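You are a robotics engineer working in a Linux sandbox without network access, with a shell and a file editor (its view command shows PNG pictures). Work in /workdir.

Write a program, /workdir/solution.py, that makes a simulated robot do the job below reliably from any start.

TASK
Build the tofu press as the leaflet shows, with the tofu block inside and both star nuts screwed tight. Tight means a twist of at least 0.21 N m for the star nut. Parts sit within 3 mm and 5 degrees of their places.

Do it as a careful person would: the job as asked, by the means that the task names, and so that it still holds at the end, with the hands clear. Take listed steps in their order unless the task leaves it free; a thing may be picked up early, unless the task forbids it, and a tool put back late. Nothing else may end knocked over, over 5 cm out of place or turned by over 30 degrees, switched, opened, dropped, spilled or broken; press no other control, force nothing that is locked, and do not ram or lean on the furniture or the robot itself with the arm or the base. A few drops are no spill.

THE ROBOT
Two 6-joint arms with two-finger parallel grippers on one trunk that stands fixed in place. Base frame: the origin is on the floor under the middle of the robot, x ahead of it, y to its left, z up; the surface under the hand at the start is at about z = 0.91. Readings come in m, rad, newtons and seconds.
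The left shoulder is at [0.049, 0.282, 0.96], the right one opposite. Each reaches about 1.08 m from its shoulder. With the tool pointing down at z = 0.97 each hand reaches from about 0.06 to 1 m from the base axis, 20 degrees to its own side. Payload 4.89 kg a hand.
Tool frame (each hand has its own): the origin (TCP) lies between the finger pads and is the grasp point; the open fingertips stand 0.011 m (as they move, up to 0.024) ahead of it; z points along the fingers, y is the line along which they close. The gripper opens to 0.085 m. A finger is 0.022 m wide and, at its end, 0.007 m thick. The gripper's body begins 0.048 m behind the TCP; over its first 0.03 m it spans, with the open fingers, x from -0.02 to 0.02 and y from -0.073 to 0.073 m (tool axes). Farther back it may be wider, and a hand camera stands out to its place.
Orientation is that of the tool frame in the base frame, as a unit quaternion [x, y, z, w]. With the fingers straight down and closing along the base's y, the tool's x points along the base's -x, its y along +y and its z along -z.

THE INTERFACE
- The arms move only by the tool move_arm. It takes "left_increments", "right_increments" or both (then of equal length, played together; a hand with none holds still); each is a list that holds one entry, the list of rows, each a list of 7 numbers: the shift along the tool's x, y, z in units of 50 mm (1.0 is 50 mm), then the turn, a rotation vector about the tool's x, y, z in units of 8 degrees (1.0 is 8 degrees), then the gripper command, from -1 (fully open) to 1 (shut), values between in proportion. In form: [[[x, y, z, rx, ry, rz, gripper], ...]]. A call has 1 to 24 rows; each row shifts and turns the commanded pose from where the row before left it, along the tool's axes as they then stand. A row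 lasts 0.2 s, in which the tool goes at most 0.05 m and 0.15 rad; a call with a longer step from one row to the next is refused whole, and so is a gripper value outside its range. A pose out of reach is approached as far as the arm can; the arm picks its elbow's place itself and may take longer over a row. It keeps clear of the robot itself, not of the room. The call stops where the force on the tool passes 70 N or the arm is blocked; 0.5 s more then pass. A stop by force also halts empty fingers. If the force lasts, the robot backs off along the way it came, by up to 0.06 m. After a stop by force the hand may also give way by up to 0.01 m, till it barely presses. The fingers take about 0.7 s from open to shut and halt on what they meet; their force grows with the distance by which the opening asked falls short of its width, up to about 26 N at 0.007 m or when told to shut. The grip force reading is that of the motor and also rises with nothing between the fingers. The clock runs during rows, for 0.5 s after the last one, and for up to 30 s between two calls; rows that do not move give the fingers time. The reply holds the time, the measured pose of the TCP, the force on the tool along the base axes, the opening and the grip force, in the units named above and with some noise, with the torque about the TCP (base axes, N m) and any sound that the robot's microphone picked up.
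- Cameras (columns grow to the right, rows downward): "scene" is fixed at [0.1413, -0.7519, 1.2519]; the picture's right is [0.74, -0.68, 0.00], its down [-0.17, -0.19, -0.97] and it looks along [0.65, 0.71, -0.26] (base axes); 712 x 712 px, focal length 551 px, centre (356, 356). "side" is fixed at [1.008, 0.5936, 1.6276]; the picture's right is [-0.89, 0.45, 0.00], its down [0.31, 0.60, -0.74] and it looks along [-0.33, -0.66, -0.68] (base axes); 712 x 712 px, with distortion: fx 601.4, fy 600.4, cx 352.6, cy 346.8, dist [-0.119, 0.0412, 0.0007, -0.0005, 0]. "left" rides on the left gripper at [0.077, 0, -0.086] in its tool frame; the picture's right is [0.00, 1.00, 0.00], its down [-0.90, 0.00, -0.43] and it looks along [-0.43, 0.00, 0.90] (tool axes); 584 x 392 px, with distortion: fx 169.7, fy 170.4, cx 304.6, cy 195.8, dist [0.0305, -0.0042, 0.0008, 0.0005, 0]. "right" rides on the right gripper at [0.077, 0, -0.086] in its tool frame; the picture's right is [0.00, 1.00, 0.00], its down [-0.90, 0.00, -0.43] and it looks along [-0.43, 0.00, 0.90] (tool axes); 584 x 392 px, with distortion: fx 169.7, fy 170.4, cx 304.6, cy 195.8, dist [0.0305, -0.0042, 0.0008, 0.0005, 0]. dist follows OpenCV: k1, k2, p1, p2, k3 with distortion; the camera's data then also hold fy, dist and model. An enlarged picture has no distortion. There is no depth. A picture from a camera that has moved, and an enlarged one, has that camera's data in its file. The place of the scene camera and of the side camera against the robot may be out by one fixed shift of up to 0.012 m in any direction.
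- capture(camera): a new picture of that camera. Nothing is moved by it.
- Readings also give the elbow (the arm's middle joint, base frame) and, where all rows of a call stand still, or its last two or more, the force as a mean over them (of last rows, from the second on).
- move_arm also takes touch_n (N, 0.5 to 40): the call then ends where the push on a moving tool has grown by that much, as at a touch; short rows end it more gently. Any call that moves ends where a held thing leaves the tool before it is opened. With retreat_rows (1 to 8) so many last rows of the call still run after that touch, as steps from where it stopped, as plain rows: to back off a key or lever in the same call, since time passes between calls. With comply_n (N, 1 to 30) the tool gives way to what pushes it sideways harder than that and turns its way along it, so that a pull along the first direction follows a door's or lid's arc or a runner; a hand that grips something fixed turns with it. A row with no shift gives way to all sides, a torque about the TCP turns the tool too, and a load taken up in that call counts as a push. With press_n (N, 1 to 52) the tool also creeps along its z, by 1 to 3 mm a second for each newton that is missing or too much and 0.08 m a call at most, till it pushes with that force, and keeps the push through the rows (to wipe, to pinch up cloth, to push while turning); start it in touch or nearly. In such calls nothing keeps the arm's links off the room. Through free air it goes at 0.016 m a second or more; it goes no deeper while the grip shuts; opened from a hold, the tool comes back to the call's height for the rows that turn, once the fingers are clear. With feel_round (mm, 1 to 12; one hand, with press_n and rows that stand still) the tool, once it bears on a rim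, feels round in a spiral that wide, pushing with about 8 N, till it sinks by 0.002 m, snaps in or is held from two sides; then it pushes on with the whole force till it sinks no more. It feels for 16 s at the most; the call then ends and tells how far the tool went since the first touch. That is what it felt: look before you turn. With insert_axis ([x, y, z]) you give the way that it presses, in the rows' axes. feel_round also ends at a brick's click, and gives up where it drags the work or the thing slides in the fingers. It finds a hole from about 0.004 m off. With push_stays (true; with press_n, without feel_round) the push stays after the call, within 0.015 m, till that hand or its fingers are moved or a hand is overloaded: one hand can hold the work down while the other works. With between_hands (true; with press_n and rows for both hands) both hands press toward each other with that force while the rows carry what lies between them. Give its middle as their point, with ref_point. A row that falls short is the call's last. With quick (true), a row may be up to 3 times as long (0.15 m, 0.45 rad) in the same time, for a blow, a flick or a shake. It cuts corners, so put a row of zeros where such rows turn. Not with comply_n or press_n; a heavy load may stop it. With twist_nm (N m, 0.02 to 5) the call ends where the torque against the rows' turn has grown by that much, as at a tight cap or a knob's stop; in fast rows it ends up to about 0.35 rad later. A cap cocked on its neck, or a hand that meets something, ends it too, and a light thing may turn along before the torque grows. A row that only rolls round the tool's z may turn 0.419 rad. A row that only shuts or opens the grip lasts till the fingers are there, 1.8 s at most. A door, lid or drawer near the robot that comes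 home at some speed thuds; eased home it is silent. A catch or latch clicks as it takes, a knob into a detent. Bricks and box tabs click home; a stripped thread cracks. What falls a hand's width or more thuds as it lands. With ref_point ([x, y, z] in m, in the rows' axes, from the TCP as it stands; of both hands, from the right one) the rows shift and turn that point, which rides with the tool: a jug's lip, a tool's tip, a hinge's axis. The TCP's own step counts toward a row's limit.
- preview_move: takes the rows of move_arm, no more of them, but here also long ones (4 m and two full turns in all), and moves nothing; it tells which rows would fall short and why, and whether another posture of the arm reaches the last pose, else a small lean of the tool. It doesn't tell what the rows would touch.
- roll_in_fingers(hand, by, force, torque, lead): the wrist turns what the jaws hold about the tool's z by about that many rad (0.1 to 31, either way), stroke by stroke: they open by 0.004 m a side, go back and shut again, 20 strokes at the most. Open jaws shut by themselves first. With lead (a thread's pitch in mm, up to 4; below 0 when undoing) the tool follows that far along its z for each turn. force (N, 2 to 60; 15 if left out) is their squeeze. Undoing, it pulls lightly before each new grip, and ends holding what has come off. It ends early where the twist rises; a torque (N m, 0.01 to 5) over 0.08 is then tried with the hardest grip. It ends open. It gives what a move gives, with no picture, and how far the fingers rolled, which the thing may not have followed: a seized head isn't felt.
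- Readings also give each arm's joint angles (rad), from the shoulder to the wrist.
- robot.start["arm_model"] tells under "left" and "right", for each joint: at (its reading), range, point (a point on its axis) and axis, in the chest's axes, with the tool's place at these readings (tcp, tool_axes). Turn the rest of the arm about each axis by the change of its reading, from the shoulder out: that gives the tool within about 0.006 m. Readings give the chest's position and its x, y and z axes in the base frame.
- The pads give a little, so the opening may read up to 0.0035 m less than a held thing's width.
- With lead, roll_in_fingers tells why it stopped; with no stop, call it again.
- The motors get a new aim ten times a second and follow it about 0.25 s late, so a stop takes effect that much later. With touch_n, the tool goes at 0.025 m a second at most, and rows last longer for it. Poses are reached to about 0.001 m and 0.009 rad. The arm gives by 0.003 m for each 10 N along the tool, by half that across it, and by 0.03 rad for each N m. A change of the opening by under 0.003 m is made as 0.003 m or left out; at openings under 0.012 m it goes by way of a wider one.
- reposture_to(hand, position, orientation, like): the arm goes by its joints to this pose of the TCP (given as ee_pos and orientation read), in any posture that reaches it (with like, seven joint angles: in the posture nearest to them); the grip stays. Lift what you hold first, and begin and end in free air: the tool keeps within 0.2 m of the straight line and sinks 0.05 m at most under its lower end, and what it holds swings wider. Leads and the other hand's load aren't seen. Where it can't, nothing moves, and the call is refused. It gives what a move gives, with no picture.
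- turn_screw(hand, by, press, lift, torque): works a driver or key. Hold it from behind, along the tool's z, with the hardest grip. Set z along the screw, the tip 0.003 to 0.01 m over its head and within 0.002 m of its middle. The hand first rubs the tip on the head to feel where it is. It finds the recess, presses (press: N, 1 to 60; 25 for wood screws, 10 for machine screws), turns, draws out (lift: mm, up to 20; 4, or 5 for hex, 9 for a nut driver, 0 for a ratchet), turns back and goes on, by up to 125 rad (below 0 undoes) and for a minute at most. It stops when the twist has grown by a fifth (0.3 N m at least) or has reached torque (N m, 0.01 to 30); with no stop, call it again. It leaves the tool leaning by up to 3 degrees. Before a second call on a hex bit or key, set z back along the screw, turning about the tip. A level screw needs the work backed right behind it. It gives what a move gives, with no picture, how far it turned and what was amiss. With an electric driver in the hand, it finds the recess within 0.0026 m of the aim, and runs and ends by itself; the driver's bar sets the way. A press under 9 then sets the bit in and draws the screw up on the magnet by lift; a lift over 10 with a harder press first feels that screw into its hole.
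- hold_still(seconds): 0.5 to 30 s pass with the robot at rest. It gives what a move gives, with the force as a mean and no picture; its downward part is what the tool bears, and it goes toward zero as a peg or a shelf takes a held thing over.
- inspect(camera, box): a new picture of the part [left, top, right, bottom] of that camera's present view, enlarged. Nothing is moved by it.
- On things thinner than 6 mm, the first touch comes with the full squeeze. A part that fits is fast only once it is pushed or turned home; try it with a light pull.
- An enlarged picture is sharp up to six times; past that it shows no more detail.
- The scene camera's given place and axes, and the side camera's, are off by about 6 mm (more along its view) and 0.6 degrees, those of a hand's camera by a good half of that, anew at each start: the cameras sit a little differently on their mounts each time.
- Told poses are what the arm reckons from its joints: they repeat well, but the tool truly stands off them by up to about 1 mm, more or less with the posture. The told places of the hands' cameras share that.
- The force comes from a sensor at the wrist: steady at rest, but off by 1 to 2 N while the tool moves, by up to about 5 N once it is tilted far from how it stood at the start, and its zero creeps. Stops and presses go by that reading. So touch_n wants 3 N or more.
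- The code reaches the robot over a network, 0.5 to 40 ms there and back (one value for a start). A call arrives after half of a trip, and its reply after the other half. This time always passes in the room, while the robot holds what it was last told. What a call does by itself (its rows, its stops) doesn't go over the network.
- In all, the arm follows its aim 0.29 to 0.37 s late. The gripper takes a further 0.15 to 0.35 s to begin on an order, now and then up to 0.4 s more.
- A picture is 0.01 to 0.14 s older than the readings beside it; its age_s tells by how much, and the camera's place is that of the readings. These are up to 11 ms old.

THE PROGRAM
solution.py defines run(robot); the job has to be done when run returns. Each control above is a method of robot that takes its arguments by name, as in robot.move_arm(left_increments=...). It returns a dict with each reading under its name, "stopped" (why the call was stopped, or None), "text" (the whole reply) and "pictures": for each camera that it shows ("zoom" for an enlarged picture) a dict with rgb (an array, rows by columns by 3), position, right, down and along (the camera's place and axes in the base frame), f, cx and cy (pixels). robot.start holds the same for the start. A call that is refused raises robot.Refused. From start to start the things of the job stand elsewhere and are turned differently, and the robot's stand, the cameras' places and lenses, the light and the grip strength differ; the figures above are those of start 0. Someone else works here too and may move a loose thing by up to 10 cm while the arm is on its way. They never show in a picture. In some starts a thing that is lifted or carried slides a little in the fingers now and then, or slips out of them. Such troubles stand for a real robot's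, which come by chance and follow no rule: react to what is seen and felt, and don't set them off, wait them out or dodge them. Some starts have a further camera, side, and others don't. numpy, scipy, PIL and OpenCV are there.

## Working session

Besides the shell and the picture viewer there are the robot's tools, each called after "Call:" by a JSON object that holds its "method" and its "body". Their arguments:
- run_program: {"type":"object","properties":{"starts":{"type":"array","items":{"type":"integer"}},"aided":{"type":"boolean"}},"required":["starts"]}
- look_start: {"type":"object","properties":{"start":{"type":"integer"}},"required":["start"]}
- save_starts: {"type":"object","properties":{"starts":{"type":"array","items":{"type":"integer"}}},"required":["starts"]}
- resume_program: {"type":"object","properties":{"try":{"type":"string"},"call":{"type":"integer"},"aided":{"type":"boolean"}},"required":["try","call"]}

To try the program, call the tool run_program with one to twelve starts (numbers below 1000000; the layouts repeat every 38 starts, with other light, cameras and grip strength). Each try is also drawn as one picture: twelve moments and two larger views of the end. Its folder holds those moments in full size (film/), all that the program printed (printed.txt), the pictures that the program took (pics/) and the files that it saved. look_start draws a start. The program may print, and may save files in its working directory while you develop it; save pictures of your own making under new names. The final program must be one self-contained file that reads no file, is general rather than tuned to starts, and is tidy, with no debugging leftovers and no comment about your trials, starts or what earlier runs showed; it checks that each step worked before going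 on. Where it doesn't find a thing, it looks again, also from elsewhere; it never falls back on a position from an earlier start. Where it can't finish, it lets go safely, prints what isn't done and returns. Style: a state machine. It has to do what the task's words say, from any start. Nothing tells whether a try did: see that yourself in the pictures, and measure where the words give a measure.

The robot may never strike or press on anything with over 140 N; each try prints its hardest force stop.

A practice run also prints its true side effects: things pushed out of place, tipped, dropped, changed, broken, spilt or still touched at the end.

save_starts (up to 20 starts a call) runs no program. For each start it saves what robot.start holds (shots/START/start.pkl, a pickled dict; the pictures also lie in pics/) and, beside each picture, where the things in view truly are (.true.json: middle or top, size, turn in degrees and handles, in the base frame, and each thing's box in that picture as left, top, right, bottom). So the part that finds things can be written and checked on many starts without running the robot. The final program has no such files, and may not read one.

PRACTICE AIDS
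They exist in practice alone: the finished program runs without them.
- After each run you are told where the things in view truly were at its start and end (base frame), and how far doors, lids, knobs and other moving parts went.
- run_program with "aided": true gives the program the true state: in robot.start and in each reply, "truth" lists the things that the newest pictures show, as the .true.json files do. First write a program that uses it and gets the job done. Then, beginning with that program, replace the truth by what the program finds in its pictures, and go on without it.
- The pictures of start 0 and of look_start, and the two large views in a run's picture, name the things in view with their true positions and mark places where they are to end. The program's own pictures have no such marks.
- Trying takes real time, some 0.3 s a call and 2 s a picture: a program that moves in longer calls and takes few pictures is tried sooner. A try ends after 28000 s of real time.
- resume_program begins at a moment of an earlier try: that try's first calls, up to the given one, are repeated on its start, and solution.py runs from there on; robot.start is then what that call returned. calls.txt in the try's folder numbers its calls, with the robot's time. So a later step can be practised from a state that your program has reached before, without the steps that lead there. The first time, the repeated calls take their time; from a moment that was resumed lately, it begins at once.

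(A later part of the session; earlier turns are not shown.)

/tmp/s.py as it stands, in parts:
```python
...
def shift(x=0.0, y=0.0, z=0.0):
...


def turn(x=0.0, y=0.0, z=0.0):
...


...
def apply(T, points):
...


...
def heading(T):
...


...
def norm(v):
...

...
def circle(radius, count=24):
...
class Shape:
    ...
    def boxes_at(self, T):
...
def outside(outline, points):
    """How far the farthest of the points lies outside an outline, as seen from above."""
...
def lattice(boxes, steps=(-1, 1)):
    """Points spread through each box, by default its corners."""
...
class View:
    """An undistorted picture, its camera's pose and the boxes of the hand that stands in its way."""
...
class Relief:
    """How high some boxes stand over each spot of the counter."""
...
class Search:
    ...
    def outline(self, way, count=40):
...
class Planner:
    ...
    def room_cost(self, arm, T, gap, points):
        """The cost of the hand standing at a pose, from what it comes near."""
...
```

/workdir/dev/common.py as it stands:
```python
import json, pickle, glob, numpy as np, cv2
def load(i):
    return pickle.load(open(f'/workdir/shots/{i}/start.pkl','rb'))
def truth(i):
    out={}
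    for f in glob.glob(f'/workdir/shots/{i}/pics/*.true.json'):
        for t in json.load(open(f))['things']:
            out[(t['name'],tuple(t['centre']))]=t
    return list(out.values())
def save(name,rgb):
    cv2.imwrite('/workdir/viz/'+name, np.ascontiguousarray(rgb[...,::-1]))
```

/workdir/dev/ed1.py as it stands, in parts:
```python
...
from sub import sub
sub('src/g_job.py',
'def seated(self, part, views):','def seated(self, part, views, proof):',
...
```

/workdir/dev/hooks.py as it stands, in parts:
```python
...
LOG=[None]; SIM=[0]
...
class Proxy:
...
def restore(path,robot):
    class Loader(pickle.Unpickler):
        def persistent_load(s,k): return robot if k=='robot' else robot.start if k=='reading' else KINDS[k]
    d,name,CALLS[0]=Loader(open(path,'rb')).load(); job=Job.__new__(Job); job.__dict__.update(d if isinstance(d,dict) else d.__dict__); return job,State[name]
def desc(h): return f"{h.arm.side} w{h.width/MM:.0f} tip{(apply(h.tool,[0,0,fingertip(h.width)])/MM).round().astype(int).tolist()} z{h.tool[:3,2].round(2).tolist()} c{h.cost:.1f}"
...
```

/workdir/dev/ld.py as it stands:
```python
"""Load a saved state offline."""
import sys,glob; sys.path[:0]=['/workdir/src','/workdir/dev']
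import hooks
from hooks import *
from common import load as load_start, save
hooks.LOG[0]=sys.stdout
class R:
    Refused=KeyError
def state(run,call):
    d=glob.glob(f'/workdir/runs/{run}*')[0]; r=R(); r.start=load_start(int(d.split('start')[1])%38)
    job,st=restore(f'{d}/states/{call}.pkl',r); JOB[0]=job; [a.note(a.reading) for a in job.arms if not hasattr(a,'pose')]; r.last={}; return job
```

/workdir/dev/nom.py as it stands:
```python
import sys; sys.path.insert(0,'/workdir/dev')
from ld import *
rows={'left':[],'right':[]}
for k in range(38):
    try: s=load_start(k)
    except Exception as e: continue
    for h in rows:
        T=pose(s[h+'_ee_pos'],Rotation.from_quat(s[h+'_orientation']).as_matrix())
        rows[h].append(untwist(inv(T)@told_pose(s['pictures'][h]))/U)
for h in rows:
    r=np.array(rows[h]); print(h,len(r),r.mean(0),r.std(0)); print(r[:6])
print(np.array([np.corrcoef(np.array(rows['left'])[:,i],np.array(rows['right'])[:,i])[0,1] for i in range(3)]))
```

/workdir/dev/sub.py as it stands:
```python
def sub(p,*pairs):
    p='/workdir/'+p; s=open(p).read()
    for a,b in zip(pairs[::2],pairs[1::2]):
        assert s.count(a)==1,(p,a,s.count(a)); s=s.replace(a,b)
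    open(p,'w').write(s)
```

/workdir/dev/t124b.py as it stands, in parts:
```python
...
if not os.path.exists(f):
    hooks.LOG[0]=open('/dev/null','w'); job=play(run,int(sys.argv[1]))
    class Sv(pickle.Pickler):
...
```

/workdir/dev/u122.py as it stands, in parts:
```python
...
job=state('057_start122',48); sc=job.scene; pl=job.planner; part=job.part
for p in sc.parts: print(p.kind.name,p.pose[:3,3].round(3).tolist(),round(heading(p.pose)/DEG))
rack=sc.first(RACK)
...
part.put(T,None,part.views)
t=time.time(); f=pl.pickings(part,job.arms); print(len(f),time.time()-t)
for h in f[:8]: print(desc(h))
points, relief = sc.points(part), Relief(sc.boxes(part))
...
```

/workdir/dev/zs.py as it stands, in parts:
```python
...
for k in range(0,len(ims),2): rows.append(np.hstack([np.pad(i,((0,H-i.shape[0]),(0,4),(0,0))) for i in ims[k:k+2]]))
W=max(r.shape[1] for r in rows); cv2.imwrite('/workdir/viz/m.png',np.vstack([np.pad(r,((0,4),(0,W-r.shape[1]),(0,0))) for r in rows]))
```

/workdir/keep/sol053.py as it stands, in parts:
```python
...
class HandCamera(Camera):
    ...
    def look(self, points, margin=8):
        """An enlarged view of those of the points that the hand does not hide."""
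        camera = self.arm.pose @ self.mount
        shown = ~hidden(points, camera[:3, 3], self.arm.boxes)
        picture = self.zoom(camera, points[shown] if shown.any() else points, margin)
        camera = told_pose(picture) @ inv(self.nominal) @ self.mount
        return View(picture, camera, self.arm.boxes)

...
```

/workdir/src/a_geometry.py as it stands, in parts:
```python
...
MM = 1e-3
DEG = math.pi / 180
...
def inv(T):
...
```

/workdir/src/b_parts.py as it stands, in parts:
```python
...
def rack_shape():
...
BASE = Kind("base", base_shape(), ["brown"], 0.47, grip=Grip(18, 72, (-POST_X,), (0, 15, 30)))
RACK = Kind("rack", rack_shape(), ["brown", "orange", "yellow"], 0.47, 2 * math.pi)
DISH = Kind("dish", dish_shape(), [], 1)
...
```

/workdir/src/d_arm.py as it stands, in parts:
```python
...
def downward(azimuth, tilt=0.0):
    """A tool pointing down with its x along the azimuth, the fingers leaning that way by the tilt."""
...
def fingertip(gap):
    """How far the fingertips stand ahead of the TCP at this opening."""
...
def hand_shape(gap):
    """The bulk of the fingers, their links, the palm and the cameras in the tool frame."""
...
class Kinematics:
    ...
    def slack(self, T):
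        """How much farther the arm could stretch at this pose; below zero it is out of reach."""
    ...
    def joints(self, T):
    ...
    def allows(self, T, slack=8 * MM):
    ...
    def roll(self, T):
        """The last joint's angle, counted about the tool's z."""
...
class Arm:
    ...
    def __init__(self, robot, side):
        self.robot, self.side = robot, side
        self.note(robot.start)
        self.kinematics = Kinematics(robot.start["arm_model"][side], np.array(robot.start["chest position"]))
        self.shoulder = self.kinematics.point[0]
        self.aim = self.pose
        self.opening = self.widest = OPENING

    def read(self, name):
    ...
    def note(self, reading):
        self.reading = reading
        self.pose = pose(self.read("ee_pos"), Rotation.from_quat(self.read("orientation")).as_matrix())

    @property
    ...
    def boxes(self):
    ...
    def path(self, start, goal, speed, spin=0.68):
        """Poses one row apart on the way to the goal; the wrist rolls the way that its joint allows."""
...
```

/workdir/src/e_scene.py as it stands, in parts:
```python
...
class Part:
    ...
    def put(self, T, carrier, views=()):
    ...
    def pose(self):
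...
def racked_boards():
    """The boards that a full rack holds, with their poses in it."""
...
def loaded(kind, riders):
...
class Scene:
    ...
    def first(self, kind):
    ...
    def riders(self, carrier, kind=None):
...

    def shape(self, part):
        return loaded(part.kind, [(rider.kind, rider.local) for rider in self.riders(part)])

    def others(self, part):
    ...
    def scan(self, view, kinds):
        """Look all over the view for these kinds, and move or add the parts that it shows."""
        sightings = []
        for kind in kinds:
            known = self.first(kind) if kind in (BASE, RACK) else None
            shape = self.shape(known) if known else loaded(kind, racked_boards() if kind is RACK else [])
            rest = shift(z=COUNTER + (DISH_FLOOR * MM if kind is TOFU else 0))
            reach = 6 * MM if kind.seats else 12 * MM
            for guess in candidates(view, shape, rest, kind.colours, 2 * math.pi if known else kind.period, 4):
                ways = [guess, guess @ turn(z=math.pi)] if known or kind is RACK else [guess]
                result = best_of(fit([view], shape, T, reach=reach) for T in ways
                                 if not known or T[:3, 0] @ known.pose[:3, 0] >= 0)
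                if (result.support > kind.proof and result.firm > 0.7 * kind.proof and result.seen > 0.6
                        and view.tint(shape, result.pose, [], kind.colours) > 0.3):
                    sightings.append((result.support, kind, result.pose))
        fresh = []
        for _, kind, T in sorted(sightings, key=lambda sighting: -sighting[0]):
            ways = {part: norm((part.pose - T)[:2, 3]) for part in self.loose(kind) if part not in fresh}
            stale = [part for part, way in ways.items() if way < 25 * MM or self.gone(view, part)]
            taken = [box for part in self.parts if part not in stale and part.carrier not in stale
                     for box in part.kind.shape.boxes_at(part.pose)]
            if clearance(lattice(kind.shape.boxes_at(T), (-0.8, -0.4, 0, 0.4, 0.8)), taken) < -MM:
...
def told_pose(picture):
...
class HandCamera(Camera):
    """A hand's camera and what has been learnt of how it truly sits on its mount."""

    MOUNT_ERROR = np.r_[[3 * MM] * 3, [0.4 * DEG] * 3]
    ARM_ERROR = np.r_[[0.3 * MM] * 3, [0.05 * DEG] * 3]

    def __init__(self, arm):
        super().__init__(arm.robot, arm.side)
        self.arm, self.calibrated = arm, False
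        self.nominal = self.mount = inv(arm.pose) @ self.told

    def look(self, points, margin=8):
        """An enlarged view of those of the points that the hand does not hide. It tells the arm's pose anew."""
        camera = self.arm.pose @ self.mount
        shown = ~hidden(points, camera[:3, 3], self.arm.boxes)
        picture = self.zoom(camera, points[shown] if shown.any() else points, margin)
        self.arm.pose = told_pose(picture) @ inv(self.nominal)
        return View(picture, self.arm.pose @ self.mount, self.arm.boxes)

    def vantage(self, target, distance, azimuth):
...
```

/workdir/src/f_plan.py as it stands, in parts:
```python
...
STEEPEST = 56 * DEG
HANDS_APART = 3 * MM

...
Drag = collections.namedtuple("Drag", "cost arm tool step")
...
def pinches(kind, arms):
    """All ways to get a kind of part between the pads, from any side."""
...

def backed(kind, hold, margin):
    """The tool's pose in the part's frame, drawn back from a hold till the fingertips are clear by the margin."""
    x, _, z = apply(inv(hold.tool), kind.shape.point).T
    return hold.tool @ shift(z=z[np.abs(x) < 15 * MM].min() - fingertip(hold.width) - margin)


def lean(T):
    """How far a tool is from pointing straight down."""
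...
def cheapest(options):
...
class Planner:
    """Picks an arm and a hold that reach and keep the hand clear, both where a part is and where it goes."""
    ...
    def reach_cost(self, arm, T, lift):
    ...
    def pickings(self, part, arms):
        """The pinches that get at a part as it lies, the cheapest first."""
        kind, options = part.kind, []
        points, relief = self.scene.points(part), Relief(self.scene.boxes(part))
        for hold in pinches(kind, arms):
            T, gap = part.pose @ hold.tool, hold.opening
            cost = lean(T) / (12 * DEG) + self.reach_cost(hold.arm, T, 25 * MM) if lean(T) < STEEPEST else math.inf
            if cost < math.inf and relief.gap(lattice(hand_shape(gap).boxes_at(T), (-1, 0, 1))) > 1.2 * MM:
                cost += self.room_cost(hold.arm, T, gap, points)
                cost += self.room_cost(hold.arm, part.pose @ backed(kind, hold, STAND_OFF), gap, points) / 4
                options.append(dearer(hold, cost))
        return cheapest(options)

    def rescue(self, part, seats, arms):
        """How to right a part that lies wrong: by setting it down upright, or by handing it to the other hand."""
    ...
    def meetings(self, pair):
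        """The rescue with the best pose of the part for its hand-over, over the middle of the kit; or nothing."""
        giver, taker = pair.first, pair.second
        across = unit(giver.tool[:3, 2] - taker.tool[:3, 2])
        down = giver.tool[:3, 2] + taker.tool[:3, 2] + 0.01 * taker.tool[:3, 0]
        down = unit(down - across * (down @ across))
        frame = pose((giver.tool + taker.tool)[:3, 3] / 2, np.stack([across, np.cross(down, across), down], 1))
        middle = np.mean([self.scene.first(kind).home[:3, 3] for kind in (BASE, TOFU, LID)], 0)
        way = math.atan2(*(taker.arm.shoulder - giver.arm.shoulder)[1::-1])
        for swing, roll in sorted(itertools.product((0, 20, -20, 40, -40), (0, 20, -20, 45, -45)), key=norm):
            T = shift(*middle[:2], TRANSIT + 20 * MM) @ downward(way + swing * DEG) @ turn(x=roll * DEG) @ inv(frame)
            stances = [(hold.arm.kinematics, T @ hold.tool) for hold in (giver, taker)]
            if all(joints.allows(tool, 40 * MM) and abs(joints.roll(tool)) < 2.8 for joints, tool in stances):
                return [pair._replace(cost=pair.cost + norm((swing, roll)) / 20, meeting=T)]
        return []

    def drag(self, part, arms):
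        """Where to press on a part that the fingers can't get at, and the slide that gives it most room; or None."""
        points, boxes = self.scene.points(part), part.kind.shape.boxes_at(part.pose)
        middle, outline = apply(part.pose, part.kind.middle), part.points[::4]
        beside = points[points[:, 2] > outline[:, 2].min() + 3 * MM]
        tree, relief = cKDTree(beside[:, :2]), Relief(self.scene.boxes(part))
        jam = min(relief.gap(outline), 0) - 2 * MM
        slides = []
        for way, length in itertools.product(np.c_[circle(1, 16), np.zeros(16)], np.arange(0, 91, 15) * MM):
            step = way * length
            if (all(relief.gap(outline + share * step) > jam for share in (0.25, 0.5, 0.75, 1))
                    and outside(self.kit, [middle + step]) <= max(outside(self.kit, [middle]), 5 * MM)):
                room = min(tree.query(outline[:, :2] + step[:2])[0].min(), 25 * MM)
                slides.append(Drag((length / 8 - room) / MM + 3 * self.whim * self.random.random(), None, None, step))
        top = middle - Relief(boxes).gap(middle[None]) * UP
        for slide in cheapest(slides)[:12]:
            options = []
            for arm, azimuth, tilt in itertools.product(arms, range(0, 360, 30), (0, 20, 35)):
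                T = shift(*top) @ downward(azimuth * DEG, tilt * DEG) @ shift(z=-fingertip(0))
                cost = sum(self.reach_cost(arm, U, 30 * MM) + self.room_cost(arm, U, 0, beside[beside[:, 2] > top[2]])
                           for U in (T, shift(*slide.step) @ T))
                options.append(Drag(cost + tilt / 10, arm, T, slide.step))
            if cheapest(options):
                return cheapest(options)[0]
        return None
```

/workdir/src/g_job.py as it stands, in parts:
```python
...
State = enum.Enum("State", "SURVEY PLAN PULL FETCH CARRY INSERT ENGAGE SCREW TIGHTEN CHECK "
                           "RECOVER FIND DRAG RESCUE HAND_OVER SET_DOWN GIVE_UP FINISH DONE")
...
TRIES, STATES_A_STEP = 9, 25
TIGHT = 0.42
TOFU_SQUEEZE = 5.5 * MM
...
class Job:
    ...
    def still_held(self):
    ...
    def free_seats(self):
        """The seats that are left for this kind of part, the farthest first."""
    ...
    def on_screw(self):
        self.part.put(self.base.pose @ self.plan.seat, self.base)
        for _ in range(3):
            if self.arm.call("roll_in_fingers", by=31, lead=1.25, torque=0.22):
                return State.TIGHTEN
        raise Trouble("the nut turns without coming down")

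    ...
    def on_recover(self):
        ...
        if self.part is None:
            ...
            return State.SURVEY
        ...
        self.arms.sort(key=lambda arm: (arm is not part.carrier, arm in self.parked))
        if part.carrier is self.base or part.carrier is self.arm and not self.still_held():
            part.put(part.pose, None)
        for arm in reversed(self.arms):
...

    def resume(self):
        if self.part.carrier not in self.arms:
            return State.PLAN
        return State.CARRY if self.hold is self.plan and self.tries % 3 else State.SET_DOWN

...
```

```bash
cd /workdir && cp src/f_plan.py /tmp/f_plan_old.py && python - <<'EOF'
import sys; sys.path.insert(0,'dev')
from sub import sub
sub('src/d_arm.py',
'''        self.robot, self.side = robot, side
        self.note(robot.start)
''','''        self.robot, self.side, self.offset = robot, side, np.zeros(3)
        self.note(robot.start)
''',
'''        self.pose = pose(self.read("ee_pos"), Rotation.from_quat(self.read("orientation")).as_matrix())
''','''        self.pose = pose(self.read("ee_pos") + self.offset, Rotation.from_quat(self.read("orientation")).as_matrix())

    def agree(self, position):
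        """Shift the readings from now on, so that they put the tool where its camera's told place does."""
        change = position - self.pose[:3, 3]
        self.offset, self.pose, self.aim = self.offset + change, shift(*change) @ self.pose, shift(*change) @ self.aim
''')
sub('src/e_scene.py',
'''    MOUNT_ERROR = np.r_''','''    PLACE = np.array([77, 0, -86]) * MM
    MOUNT_ERROR = np.r_''',
'''        self.nominal = self.mount = inv(arm.pose) @ self.told
''','''        self.nominal = self.mount = pose(self.PLACE, (inv(arm.pose) @ self.told)[:3, :3])
''',
'''that the hand does not hide. It tells the arm's pose anew."""''','''that the hand does not hide."""''',
'''        self.arm.pose = told_pose(picture) @ inv(self.nominal)
        return View(picture, self.arm.pose @ self.mount, self.arm.boxes)
''','''        tool = told_pose(picture) @ inv(self.nominal)
        self.arm.agree(tool[:3, 3])
        return View(picture, tool @ self.mount, self.arm.boxes)
''',
'''            shape = self.shape(known) if known else loaded(kind, racked_boards() if kind is RACK else [])
''','''            load = self.load(known) if known else racked_boards() if kind is RACK else []
            shape, colours = loaded(kind, load), set(kind.colours).union(*(rider.colours for rider, _ in load))
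''',
'''rest, kind.colours, 2 * math.pi if known''','''rest, colours, 2 * math.pi if known''',
'''result.pose, [], kind.colours) > 0.3''','''result.pose, [], colours) > 0.3''',
'''    def shape(self, part):
        return loaded(part.kind, [(rider.kind, rider.local) for rider in self.riders(part)])
''','''    def load(self, part):
        return [(rider.kind, rider.local) for rider in self.riders(part)]

    def shape(self, part):
        return loaded(part.kind, self.load(part))
''')
sub('src/b_parts.py','''rack_shape(), ["brown", "orange", "yellow"],''','''rack_shape(), ["brown"],''')
sub('src/g_job.py',
'''        if part.carrier is self.base or part.carrier is self.arm and not self.still_held():
''','''        doubted = part.carrier is self.base and self.sought is not self.base
        if doubted or part.carrier is self.arm and not self.still_held():
''',
'''        if self.part.carrier not in self.arms:
            return State.PLAN
''','''        if self.part.carrier not in self.arms:
            return State.CHECK if self.part.carrier is self.base else State.PLAN
''',
'torque=0.22','torque=SNUG','TIGHT = 0.42','SNUG, TIGHT = 0.13, 0.42')
sub('src/f_plan.py',
'''def backed(kind, hold, margin):''','''def stances(part, arms):
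    """The pinches that come at a part from above as it lies, each with the tool's pose and the hand's outline."""
    for hold in pinches(part.kind, arms):
        T = part.pose @ hold.tool
        if lean(T) < STEEPEST:
            yield hold, T, lattice(hand_shape(hold.opening).boxes_at(T), (-1, 0, 1))


def backed(kind, hold, margin):''',
'''        for hold in pinches(kind, arms):
            T, gap = part.pose @ hold.tool, hold.opening
            cost = lean(T) / (12 * DEG) + self.reach_cost(hold.arm, T, 25 * MM) if lean(T) < STEEPEST else math.inf
            if cost < math.inf and relief.gap(lattice(hand_shape(gap).boxes_at(T), (-1, 0, 1))) > 1.2 * MM:
''','''        for hold, T, hand in stances(part, arms):
            gap, cost = hold.opening, lean(T) / (12 * DEG) + self.reach_cost(hold.arm, T, 25 * MM)
            if cost < math.inf and relief.gap(hand) > FINGER_ROOM:
''',
'HANDS_APART = 3 * MM','HANDS_APART, FINGER_ROOM = 3 * MM, 1.2 * MM',
'''and the slide that gives it most room; or None."""''','''and the slide that frees it best; or None."""''',
'''        slides = []
        for way, length in itertools.product(np.c_[circle(1, 16), np.zeros(16)], np.arange(0, 91, 15) * MM):
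            step = way * length
''','''        slides, wanted = [], list(stances(part, arms))
        for way, length in itertools.product(np.arange(16) * math.pi / 8, np.arange(0, 91, 15) * MM):
            step = turn(z=heading(part.pose) + way)[:3, 0] * length
''',
'''                slides.append(Drag((length / 8 - room) / MM + 3 * self.whim * self.random.random(), None, None, step))
''','''                freed = sum(hold.arm.kinematics.slack(shift(*step) @ T) > 15 * MM
                            for hold, T, hand in wanted if relief.gap(hand + step) > FINGER_ROOM)
                cost = (length / 8 - room) / MM - 8 * math.log1p(freed) + 3 * self.whim * self.random.random()
                slides.append(Drag(cost, None, None, step))
''',
'''            stances = [(hold.arm.kinematics, T @ hold.tool) for hold in (giver, taker)]
            if all(joints.allows(tool, 40 * MM) and abs(joints.roll(tool)) < 2.8 for joints, tool in stances):''',
'''            hands = [(hold.arm.kinematics, T @ hold.tool) for hold in (giver, taker)]
            if all(joints.allows(tool, 40 * MM) and abs(joints.roll(tool)) < 2.8 for joints, tool in hands):''')
EOF
grep -n "colours" src/*.py | grep -v "def \|self.name" | cut -c1-150; grep -n "\.offset" src/d_arm.py
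sed -i 's/job,st=restore(f.{d}\/states\/{call}.pkl.,r); JOB\[0\]=job;/&/' dev/ld.py
python - <<'EOF'
s=open('/workdir/dev/hooks.py').read()
s=s.replace("job.__dict__.update(d if isinstance(d,dict) else d.__dict__); return","job.__dict__.update(d if isinstance(d,dict) else d.__dict__); [a.__dict__.setdefault('offset',np.zeros(3)) for a in job.arms]; return")
open('/workdir/dev/hooks.py','w').write(s)
EOF
cat >> dev/u122.py <<'EOF'
for k in range(4):
    t=time.time(); d=pl.drag(part,job.arms); print('drag',d and (d.arm.side,d.step/MM,lean(d.tool)/DEG),time.time()-t)
    part.put(shift(*d.step)@part.pose,None,part.views); f=pl.pickings(part,job.arms); r=pl.rescue(part,job.free_seats(),job.arms); print(len(f),r and (r.cost,desc(r.first),desc(r.second)))
    if r: break
EOF
python dev/u122.py | tail -9; cd /tmp/tp; python /workdir/dev/t126.py | sed 's/ \[(.*found/ found/'
```

```text
src/c_vision.py:25:    """How well Lab values fit any of the named colours, from 0 to 1."""
src/c_vision.py:29:                   for name in colours], 0).astype(np.float32)
src/c_vision.py:60:        """How much of a shape's bulk shows one of the colours."""
src/c_vision.py:63:        return float(likeness(self.sample(self.project(points)[None]), colours).mean()) if len(points) else 0.0
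src/c_vision.py:212:                       for layer in (dy * dy - dx * dx, -2 * dx * dy)] + [likeness(plan, colours) * framed])
src/c_xsearch.py:53:        self.view, self.colour = view, likeness(view.lab, colours)
src/c_xsearch.py:98:            self.clues.append(Clues(view, kind.colours, segments[view.sees(segments.mean(1), self.boxes)]))
src/c_xsearch.py:170:                   for T in candidates(view, kind.shape, shift(z=COUNTER), kind.colours, kind.period, 2)
src/e_scene.py:108:            shape, colours = loaded(kind, load), set(kind.colours).union(*(rider.colours for rider, _ in load))
src/e_scene.py:111:            for guess in candidates(view, shape, rest, colours, 2 * math.pi if known else kind.period, 4):
src/e_scene.py:116:                        and view.tint(shape, result.pose, [], colours) > 0.3):
73:        self.offset = (self.point[4] - self.point[0]) @ self.axis[1]
81:        swing = math.atan2(wrist[1], wrist[0]) - math.asin(np.clip(self.offset / norm(wrist[:2]), -1, 1))
100:        elbow, aside = self._elbow(wrist, normal), self.offset * normal
133:        self.robot, self.side, self.offset = robot, side, np.zeros(3)
145:        self.pose = pose(self.read("ee_pos") + self.offset, Rotation.from_quat(self.read("orientation")).as_matrix())
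150:        self.offset, self.pose, self.aim = self.offset + change, shift(*change) @ self.pose, shift(*change) @ self.aim
None 1.1739912033081055
drag ('left', array([-0., -0., -0.]), 34.99999999999999) 1.2110543251037598
0 None
drag ('left', array([-0., -0., -0.]), 34.99999999999999) 1.2565488815307617
0 None
drag ('left', array([-0., -0., -0.]), 34.99999999999999) 1.1966354846954346
0 None
drag ('left', array([-0., -0.,  0.]), 34.99999999999999) 1.2570793628692627
0 None
True 386 true fit 0.58 0.47 0.98 tint 0.16 0.97 found []
True 388 true fit 0.63 0.57 1.0 tint 0.27 0.66 found []
True 390 true fit 0.48 0.42 1.0 tint 0.26 0.84 found []
True 392 true fit 0.57 0.47 0.97 tint 0.19 0.96 found []
False 386 true fit 0.58 0.47 0.98 tint 0.16 0.97 found ['base']
False 388 true fit 0.63 0.57 1.0 tint 0.27 0.66 found ['base']
False 390 true fit 0.48 0.42 1.0 tint 0.26 0.84 found []
False 392 true fit 0.57 0.47 0.97 tint 0.19 0.96 found ['base']
```

Call:
{"method": "save_starts", "body": {"starts": [5001,77777,123456,345679,500003,654321,888888,999999]}}

```text
shots/5001: start.pkl, pics/000_scene.true.json, pics/000_right.true.json, pics/000_left.true.json, pics/000_side.true.json
shots/77777: start.pkl, pics/000_scene.true.json, pics/000_right.true.json, pics/000_left.true.json, pics/000_side.true.json
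shots/123456: start.pkl, pics/000_scene.true.json, pics/000_right.true.json, pics/000_left.true.json, pics/000_side.true.json
shots/345679: start.pkl, pics/000_scene.true.json, pics/000_right.true.json, pics/000_left.true.json, pics/000_side.true.json
shots/500003: start.pkl, pics/000_scene.true.json, pics/000_right.true.json, pics/000_left.true.json, pics/000_side.true.json
shots/654321: start.pkl, pics/000_scene.true.json, pics/000_right.true.json, pics/000_left.true.json, pics/000_side.true.json
shots/888888: start.pkl, pics/000_scene.true.json, pics/000_right.true.json, pics/000_left.true.json, pics/000_side.true.json
shots/999999: start.pkl, pics/000_scene.true.json, pics/000_right.true.json, pics/000_left.true.json, pics/000_side.true.json
```

```bash
cd /workdir && sed -i 's/for k in range(38):/for k in (5001,77777,123456,345679,500003,654321,888888,999999):/' dev/nom.py && python dev/nom.py | grep "left\|right"; python - <<'EOF'
import sys; sys.path.insert(0,'/workdir/dev')
src=open('/workdir/dev/u122.py').read().split('t=time.time(); f=')[0].replace('for p in sc.parts: print','for p in []: print')
exec(src)
outline=part.points[::4]; relief=Relief(sc.boxes(part)); print('jam',relief.gap(outline)/MM)
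middle=apply(part.pose,part.kind.middle); wanted=list(stances(part,job.arms))
for L in range(0,106,15):
    step=turn(z=heading(part.pose))[:3,0]*L*MM
    print(L,step/MM,relief.gap(outline+step)/MM,outside(pl.kit,[middle+step])/MM,[(h.arm.side[0],round(h.width/MM),round(h.arm.kinematics.slack(shift(*step)@T)/MM)) for h,T,hand in wanted if relief.gap(hand+step)>FINGER_ROOM and h.arm.side=='left'])
import matplotlib; matplotlib.use('Agg'); import matplotlib.pyplot as plt
plt.figure(figsize=(7,7))
for p in sc.parts: plt.plot(*p.points[:,:2].T,'.',ms=1)
plt.axis('equal'); plt.xlim(.65,1.2); plt.ylim(-.15,.42); plt.savefig('/workdir/viz/m.png',dpi=90)
EOF
```

```text
left 8 [ 76.8   -0.09 -85.84 -19.98 -20.01  88.35] [0.59 0.49 0.12 0.04 0.05 0.06]
right 8 [ 76.81  -0.07 -86.29 -20.   -19.99  88.35] [0.79 0.44 0.1  0.06 0.06 0.07]
[0.93 0.26 0.91] [('long board', [0.948, 0.246, 0.915]), ('short board', [0.92, 0.28, 0.915]), ('short board', [0.892, 0.314, 0.915])]
[1.03 0.15 0.92] [0.99 0.2  0.92]
jam 0.0
0 [-0. -0. -0.] 0.0 16.53949743246892 [('l', 12, -5), ('l', 12, -5), ('l', 12, -66), ('l', 12, -66), ('l', 12, -67), ('l', 12, -67), ('l', 12, -77), ('l', 12, -77), ('l', 12, -134), ('l', 12, -134), ('l', 12, -134), ('l', 12, -134), ('l', 12, -194), ('l', 12, -194)]
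15 [-11.32  -9.84  -0.  ] 0.0 13.481859588672098 [('l', 12, 3), ('l', 12, 3), ('l', 12, -59), ('l', 12, -59), ('l', 12, -59), ('l', 12, -59), ('l', 12, -124), ('l', 12, -124), ('l', 12, -67), ('l', 12, -67), ('l', 12, -125), ('l', 12, -125), ('l', 12, -126), ('l', 12, -126), ('l', 12, -186), ('l', 12, -186)]
30 [-22.64 -19.68  -0.  ] 0.0 10.424307633068945 [('l', 12, 11), ('l', 12, 11), ('l', 12, -51), ('l', 12, -51), ('l', 12, -52), ('l', 12, -52), ('l', 12, -117), ('l', 12, -117), ('l', 12, -58), ('l', 12, -58), ('l', 12, -116), ('l', 12, -116), ('l', 12, -117), ('l', 12, -117), ('l', 12, -178), ('l', 12, -178)]
45 [-33.96 -29.52  -0.  ] 0.0 7.3667172419643565 [('l', 12, 19), ('l', 12, 19), ('l', 12, -44), ('l', 12, -44), ('l', 12, -45), ('l', 12, -45), ('l', 12, -110), ('l', 12, -110), ('l', 12, -49), ('l', 12, -49), ('l', 12, -108), ('l', 12, -108), ('l', 12, -109), ('l', 12, -109), ('l', 12, -170), ('l', 12, -170)]
60 [-45.28 -39.36  -0.  ] 0.0 4.309126850859767 [('l', 12, 26), ('l', 12, 26), ('l', 12, -37), ('l', 12, -37), ('l', 12, -38), ('l', 12, -38), ('l', 12, -104), ('l', 12, -104), ('l', 12, -40), ('l', 12, -40), ('l', 12, -100), ('l', 12, -100), ('l', 12, -100), ('l', 12, -100)]
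75 [-56.6 -49.2  -0. ] 0.0 1.2515274425643799 [('l', 12, -32), ('l', 12, -32), ('l', 12, -92), ('l', 12, -92), ('l', 12, -92), ('l', 12, -92)]
90 [-67.92 -59.05  -0.  ] -19.40000004290909 0.0 [('l', 12, -23), ('l', 12, -23)]
105 [-79.24 -68.89  -0.  ] -19.400000046624456 0.0 [('l', 12, -15), ('l', 12, -15), ('l', 12, -76), ('l', 12, -76), ('l', 12, -76), ('l', 12, -76)]Traceback (most recent call last):
  File "<stdin>", line 9, in <module>
ModuleNotFoundError: No module named 'matplotlib'
```

View /workdir/viz/m.png

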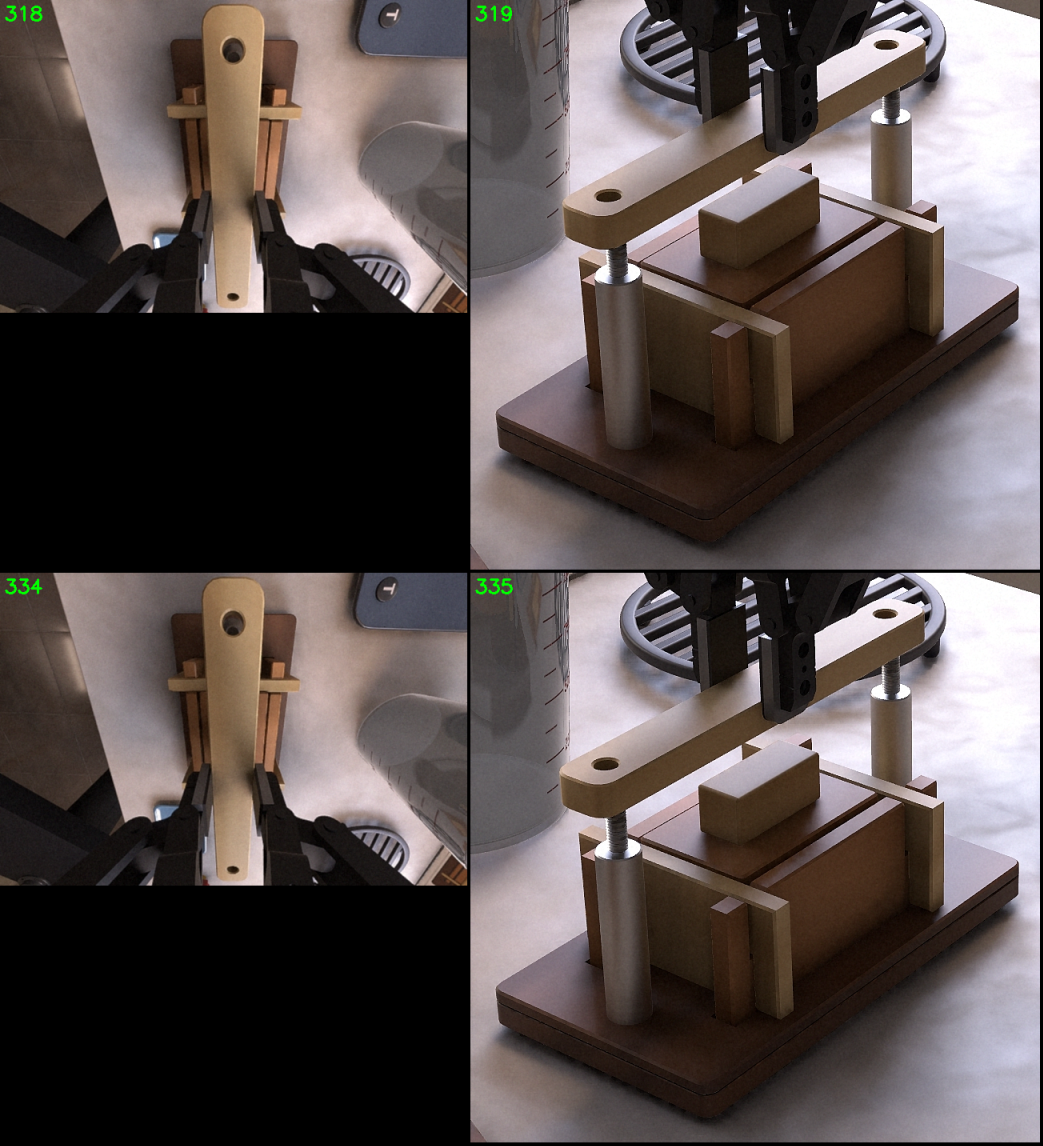

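```bash
cd /workdir && python - <<'EOF'
import sys; sys.path.insert(0,'/workdir/dev')
src=open('/workdir/dev/u122.py').read().split('t=time.time(); f=')[0].replace('for p in sc.parts: print','for p in []: print')
exec(src)
points, boxes = sc.points(part), part.kind.shape.boxes_at(part.pose)
outline=part.points[::4]; middle=apply(part.pose,part.kind.middle)
beside = points[points[:, 2] > outline[:, 2].min() + 3 * MM]
top = middle - Relief(boxes).gap(middle[None]) * UP
tree=cKDTree(beside[:,:2])
arm=[a for a in job.arms if a.side=='left'][0]
for L in (0,45,60):
  step=turn(z=heading(part.pose))[:3,0]*L*MM
  print(L,'room',tree.query(outline[:, :2] + step[:2])[0].min()/MM)
  for az,tilt in itertools.product(range(0,360,30),(0,20,35,45)):
    T = shift(*top) @ downward(az * DEG, tilt * DEG) @ shift(z=-fingertip(0))
    c=[(round(pl.reach_cost(arm, U, 30 * MM),1),round(pl.room_cost(arm, U, 0, beside[beside[:, 2] > top[2]]),1)) for U in (T, shift(*step) @ T)]
    if c[0][0]<math.inf and L!=45: print('  ',az,tilt,c)
EOF
```

```text
[0.93 0.26 0.91] [('long board', [0.948, 0.246, 0.915]), ('short board', [0.92, 0.28, 0.915]), ('short board', [0.892, 0.314, 0.915])]
[1.03 0.15 0.92] [0.99 0.2  0.92]
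0 room 2.6245499354359096
   0 35 [(0.0, inf), (0.0, inf)]
   0 45 [(0.0, inf), (0.0, inf)]
   30 35 [(1.2, 7.7), (1.2, 7.5)]
   30 45 [(0.0, 6.2), (0.0, 6.5)]
   300 35 [(1.2, inf), (1.2, inf)]
   300 45 [(0.0, inf), (0.0, inf)]
   330 35 [(0.0, inf), (0.0, inf)]
   330 45 [(0.0, inf), (0.0, inf)]
45 room 2.609703057875203
60 room 2.719870350797325
   0 35 [(0.0, inf), (0.0, inf)]
   0 45 [(0.0, inf), (0.0, inf)]
   30 35 [(1.2, 8.0), (0.0, inf)]
   30 45 [(0.0, 6.9), (0.0, inf)]
   300 35 [(1.2, inf), (0.0, inf)]
   300 45 [(0.0, inf), (0.0, inf)]
   330 35 [(0.0, inf), (0.0, inf)]
   330 45 [(0.0, inf), (0.0, inf)]
```

```bash
cd /workdir && python - <<'EOF'
s=open('src/f_plan.py').read()
s=s[:s.index('    def drag(self')]+'''    def drag(self, part, arms):
        """Where to press on a part that the fingers can't get at, and the slide that frees it best; or None."""
        points, own = self.scene.points(part), Relief(part.kind.shape.boxes_at(part.pose))
        spots = [apply(part.pose, part.kind.middle + [share * part.kind.size[0], 0, 0]) for share in (0, -0.25, 0.25)]
        tops = [spot - own.gap(spot[None]) * UP for spot in spots]
        for slide in self.slides(part, arms)[:12]:
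            options = []
            for arm, top, azimuth, tilt in itertools.product(arms, tops, range(0, 360, 30), (0, 12, 24, 35)):
                T = shift(*top) @ downward(azimuth * DEG, tilt * DEG) @ shift(z=-fingertip(0))
                ends = (T, shift(*slide.step) @ T)
                cost = tilt / 10 + norm(top - tops[0]) / (10 * MM) + sum(self.reach_cost(arm, U, 30 * MM) for U in ends)
                if cost < math.inf:
                    cost += sum(self.room_cost(arm, U, 0, points[points[:, 2] > top[2]]) for U in ends)
                    options.append(Drag(cost, arm, T, slide.step))
            if cheapest(options):
                return cheapest(options)[0]
        return None

    def slides(self, part, arms):
        """The slides that a part has room for within the kit; first those that open the most pinches."""
        points, relief = self.scene.points(part), Relief(self.scene.boxes(part))
        middle, outline = apply(part.pose, part.kind.middle), part.points[::4]
        beside = cKDTree(points[points[:, 2] > outline[:, 2].min() + 3 * MM, :2])
        jam, stray = min(relief.gap(outline), 0) - 2 * MM, max(outside(self.kit, [middle]), 5 * MM)
        ways = [turn(z=heading(part.pose) + k * math.pi / 8)[:3, 0] for k in range(16)]
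        options, wanted = [], list(stances(part, arms))
        for step in [np.zeros(3)] + [way * length * MM for way in ways for length in range(15, 91, 15)]:
            if (all(relief.gap(outline + share * step) > jam for share in (0.25, 0.5, 0.75, 1))
                    and outside(self.kit, [middle + step]) <= stray):
                room = min(beside.query((outline + step)[:, :2])[0].min(), 25 * MM)
                opened = sum(hold.arm.kinematics.slack(shift(*step) @ T) > 15 * MM
                             for hold, T, hand in wanted if relief.gap(hand + step) > FINGER_ROOM)
                cost = (norm(step) / 8 - room) / MM - 10 * math.log1p(opened) + 3 * self.whim * self.random.random()
                options.append(Drag(cost, None, None, step))
        return cheapest(options)
'''
open('src/f_plan.py','w').write(s)
EOF
python dev/u122.py | tail -5
cat > dev/mc.py <<'EOF'
"""Monte Carlo: flat or leaning boards beside the rack, ideal drags."""
import sys; sys.path.insert(0,'/workdir/dev')
from ld import *
hooks.LOG[0]=open('/dev/null','w')
import importlib.util
sp=importlib.util.spec_from_file_location('old','/tmp/f_plan_old.py'); old=importlib.util.module_from_spec(sp); sp.loader.exec_module(old)
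rng=np.random.default_rng(int(sys.argv[1])); runs=sorted(glob.glob('/workdir/runs/04[256]*/states')+glob.glob('/workdir/runs/05[01]*/states')); rng.shuffle(runs)
for d in runs[:int(sys.argv[2])]:
    run=d.split('/')[-2]
    calls=[int(l[1:l.index(']')]) for l in open(d+'/../log.txt') if '== FETCH step 0' in l]
    try: job=state(run,calls[0])
    except Exception as e: continue
    sc,pl,part=job.scene,job.planner,job.part; rack=sc.first(RACK)
    if not hasattr(pl,'whim') or not hasattr(pl,'random'): continue
    for k in range(200):
        T=rack.pose@shift(rng.normal(0,15)*MM,(82+28+rng.uniform(0,20))*MM,5*MM)@turn(z=rng.normal(0,7)*DEG)@turn(x=-90*DEG)@shift(z=-28*MM)
        part.put(T,None,[1])
        if Relief(sc.boxes(part)).gap(part.points)>-.5*MM: break
    else: print(run,'no room'); continue
    out=[]
    for name,drag in (('old',lambda:old.Planner.drag(pl,part,job.arms)),('new',lambda:pl.drag(part,job.arms))):
        part.put(T,None,[1]); steps=[]
        for k in range(5):
            pl.whim=max(k-1,0); r=pl.rescue(part,job.free_seats(),job.arms)
            if r: break
            g=drag()
            if not g: steps.append(None); break
            steps.append(round(norm(g.step)/MM)); part.put(shift(*g.step)@part.pose,None,[1])
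        out.append(f'{name} {"OK" if r else "FAIL"} {steps}')
        if not steps: break
    print(run,apply(T,part.kind.middle)[:2].round(3).tolist(),*out,flush=True)
EOF
(OMP_NUM_THREADS=1 timeout 280 python dev/mc.py 1 40 > /tmp/mc1.txt 2>&1 &) ; OMP_NUM_THREADS=1 timeout 280 python dev/mc.py 2 40 > /tmp/mc2.txt 2>&1; sleep 5; cat /tmp/mc1.txt /tmp/mc2.txt | grep -v "old OK \[\]$"; cat /tmp/mc[12].txt | wc -l
```

```text
('right', 56, '-', '-', '-') 282
('right', 56, 'reach', '-', '-') 6
None 1.3009459972381592
drag ('left', array([-33.96, -29.52,  -0.  ]), 23.99999999999997) 0.8992555141448975
2 (np.float64(24.479344788732195), 'left w12 tip[62, 0, 48] z[0.0, 0.97, 0.26] c19.3', 'right w10 tip[0, 0, 32] z[0.34, -0.0, -0.94] c4.7')
046_start76 no room
046_start79 no room
046_start83 [0.993, 0.225] old FAIL [0, 0, 0, 0, 0] new OK [15]
045_start68 no room
046_start75 [0.979, 0.077] old FAIL [0, 0, 0, 0, 0] new OK [75]
050_start89 no room
045_start72 [0.946, -0.0] old FAIL [0, 0, 0, 0, 0] new FAIL [0, 0, 0, 0, 0]
050_start90 [0.99, 0.111] old FAIL [0, 0, 0, 0, 0] new OK [45]
050_start96 no room
045_start77 [0.868, 0.12] old FAIL [0, 0, 0, 0, 0] new FAIL [0, 0, 0, 0, 0]
050_start91 [0.984, 0.016] old FAIL [0, 0, 0, 0, 0] new FAIL [45, 0, 0, 0, 0]
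050_start97 [0.985, 0.222] old FAIL [0, 0, 0, 0, 0] new FAIL [0, 0, 0, 15, 0]
20
```

```bash
cd /workdir && cat /tmp/mc[12].txt | grep "OK \[\]$" | head -10; python - <<'EOF'
s=open('/workdir/dev/mc.py').read()
s=s.replace("    out=[]\n","    if run not in sys.argv[3:]: continue\n    dbg(job,run); continue\n    out=[]\n").replace("rng=np.random","""IMS=[]
def dbg(job,run):
    sc,pl,part=job.scene,job.planner,job.part
    im=np.full((400,400,3),255,np.uint8); c=part.pose[:2,3]
    for p in sc.parts:
        for q in p.points: cv2.circle(im,(int(200+(q[0]-c[0])*800),int(200-(q[1]-c[1])*800)),1,(0,0,255) if p is part else (int(min(255,(q[2]-.91)*3000)),0,0),-1)
    cv2.putText(im,run,(5,15),0,.5,(0,100,0)); cv2.imwrite(f'/tmp/dbg_{run}.png',im)
    points,relief=sc.points(part),Relief(sc.boxes(part)); why=collections.Counter()
    for hold,T,hand in stances(part,job.arms):
        r=pl.reach_cost(hold.arm,T,25*MM)<math.inf; g=relief.gap(hand)>FINGER_ROOM
        if g: why[hold.arm.side[0],round(hold.width/MM),'reach' if r else '-','room' if r and pl.room_cost(hold.arm,T,hold.opening,points)<math.inf else '-']+=1
    print(run,dict(why),[desc(h) for h in pl.pickings(part,job.arms)[:3]],[((s.step/MM).round().tolist()[:2],round(s.cost)) for s in pl.slides(part,job.arms)[:5]])
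rng=np.random""",1)
open('/workdir/dev/mcd.py','w').write(s)
EOF
(python dev/mcd.py 1 12 045_start72 045_start77 050_start91 050_start97 &  python dev/mcd.py 2 12 045_start72 045_start77 050_start91 050_start97; wait) 2>&1 | grep -v "no room"; python - <<'EOF'
import cv2,glob,numpy as np
ims=[cv2.imread(f) for f in sorted(glob.glob('/tmp/dbg_*.png'))]
cv2.imwrite('/workdir/viz/m.png',np.hstack(ims))
EOF
```

```text
045_start74 [0.98, 0.155] old OK []
046_start85 [0.829, 0.16] old OK []
045_start77 [0.863, 0.116] old OK []
051_start104 [0.977, 0.275] old OK []
050_start99 [0.867, 0.185] old OK []
045_start69 [0.839, 0.06] old OK []
050_start95 [0.956, 0.236] old OK []
050_start94 [0.988, 0.191] old OK []
045_start72 {('r', 56, '-', '-'): 20, ('l', 56, '-', '-'): 26, ('r', 56, 'reach', '-'): 6, ('r', 12, '-', '-'): 16, ('l', 12, '-', '-'): 16} [] [([0.0, 0.0], -23), ([-14.0, -6.0], -18), ([10.0, 11.0], -12), ([20.0, 22.0], -10), ([5.0, 14.0], 2)]
045_start77 {('r', 56, '-', '-'): 2, ('l', 56, 'reach', '-'): 2, ('r', 12, '-', '-'): 8, ('l', 12, 'reach', '-'): 6, ('l', 12, '-', '-'): 2} [] [([0.0, 0.0], -23)]
050_start91 {('r', 12, '-', '-'): 16, ('l', 12, '-', '-'): 16} [] [([-36.0, -27.0], -17), ([0.0, 0.0], 0), ([-12.0, -9.0], 1), ([-24.0, -18.0], 2)]
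050_start97 {('r', 12, '-', '-'): 8, ('l', 12, '-', '-'): 8} [] [([0.0, 0.0], 0), ([-11.0, -11.0], 2)]
045_start77 {('r', 56, 'reach', '-'): 4, ('l', 56, 'reach', '-'): 4, ('r', 12, '-', '-'): 8, ('l', 12, 'reach', '-'): 2, ('l', 12, 'reach', 'room'): 4, ('l', 12, '-', '-'): 2} ['left w12 tip[62, 4, 48] z[0.0, 1.0, 0.0] c21.5', 'left w12 tip[62, 1, 48] z[0.0, 1.0, 0.0] c23.5', 'left w12 tip[62, 4, 48] z[0.0, 1.0, 0.0] c31.2'] [([0.0, 0.0], -28), ([12.0, 9.0], -18)]
```

View /workdir/viz/m.png

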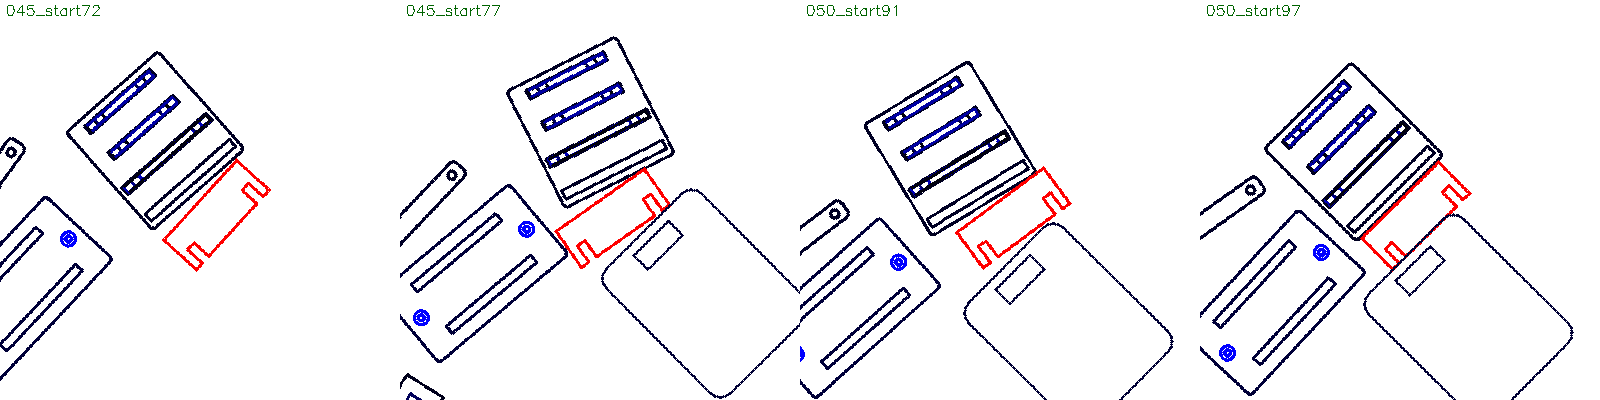

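```bash
cd /workdir && python - <<'EOF'
import sys; sys.path.insert(0,'dev')
from sub import sub
sub('src/f_plan.py',
'''        options, wanted = [], list(stances(part, arms))
''','''
        def opens(hold, T, hand, step):
            return relief.gap(hand + step) > FINGER_ROOM and hold.arm.kinematics.slack(shift(*step) @ T) > 12 * MM

        options, barred = [], [stance for stance in stances(part, arms) if not opens(*stance, np.zeros(3))]
''',
'''                opened = sum(hold.arm.kinematics.slack(shift(*step) @ T) > 15 * MM
                             for hold, T, hand in wanted if relief.gap(hand + step) > FINGER_ROOM)
''','''                opened = sum(opens(*stance, step) for stance in barred)
''')
EOF
python dev/u122.py | tail -2
(OMP_NUM_THREADS=1 timeout 280 python dev/mc.py 1 40 > /tmp/mc1.txt 2>&1 &) ; OMP_NUM_THREADS=1 timeout 280 python dev/mc.py 2 40 > /tmp/mc2.txt 2>&1; sleep 5; cat /tmp/mc1.txt /tmp/mc2.txt | grep -v "old OK \[\]$\|no room"
cat > solution.py <<'EOF'
import sys; sys.path.insert(0,'/workdir/dev')
import hooks
from hooks import *
def run(robot):
    job,_=restore('/workdir/runs/057_start122/states/48.pkl',Proxy(robot)); JOB[0]=job
    r=robot.hold_still(seconds=.5)
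    for a in job.arms:
        a.note(r); a.aim=a.pose; a.opening=a.gap
        cam=job.cameras[a]; new=pose(cam.PLACE,cam.nominal[:3,:3]); cam.mount=new@inv(cam.nominal)@cam.mount; cam.nominal=new
    job.sought=job.part; job.tries=1
    class X(Job):
        def on_plan(s): return State.DONE if s.step>=2 else Job.on_plan(s)
    job.__class__=X
    try: job.run(State.FIND)
    except Exception: traceback.print_exc(file=sys.stdout)
EOF
```

```text
drag ('left', array([-33.96, -29.52,  -0.  ]), 23.99999999999997) 0.8506181240081787
2 (np.float64(24.479344788732195), 'left w12 tip[62, 0, 48] z[0.0, 0.97, 0.26] c19.3', 'right w10 tip[0, 0, 32] z[0.34, -0.0, -0.94] c4.7')
046_start83 [0.993, 0.225] old FAIL [0, 0, 0, 0, 0] new OK [15]
046_start75 [0.979, 0.077] old FAIL [0, 0, 0, 0, 0] new FAIL [90, 15, 15, 15, 15]
045_start72 [0.946, -0.0] old FAIL [0, 0, 0, 0, 0] new FAIL [30, 0, 0, 0, 15]
050_start90 [0.99, 0.111] old FAIL [0, 0, 0, 0, 0] new OK [45]
045_start77 [0.868, 0.12] old FAIL [0, 0, 0, 0, 0] new FAIL [0, 0, 0, 0, 0]
050_start91 [0.984, 0.016] old FAIL [0, 0, 0, 0, 0] new FAIL [45, 0, 0, 0, 0]
050_start97 [0.985, 0.222] old FAIL [0, 0, 0, 0, 0] new FAIL [0, 0, 0, 15, 0]
```

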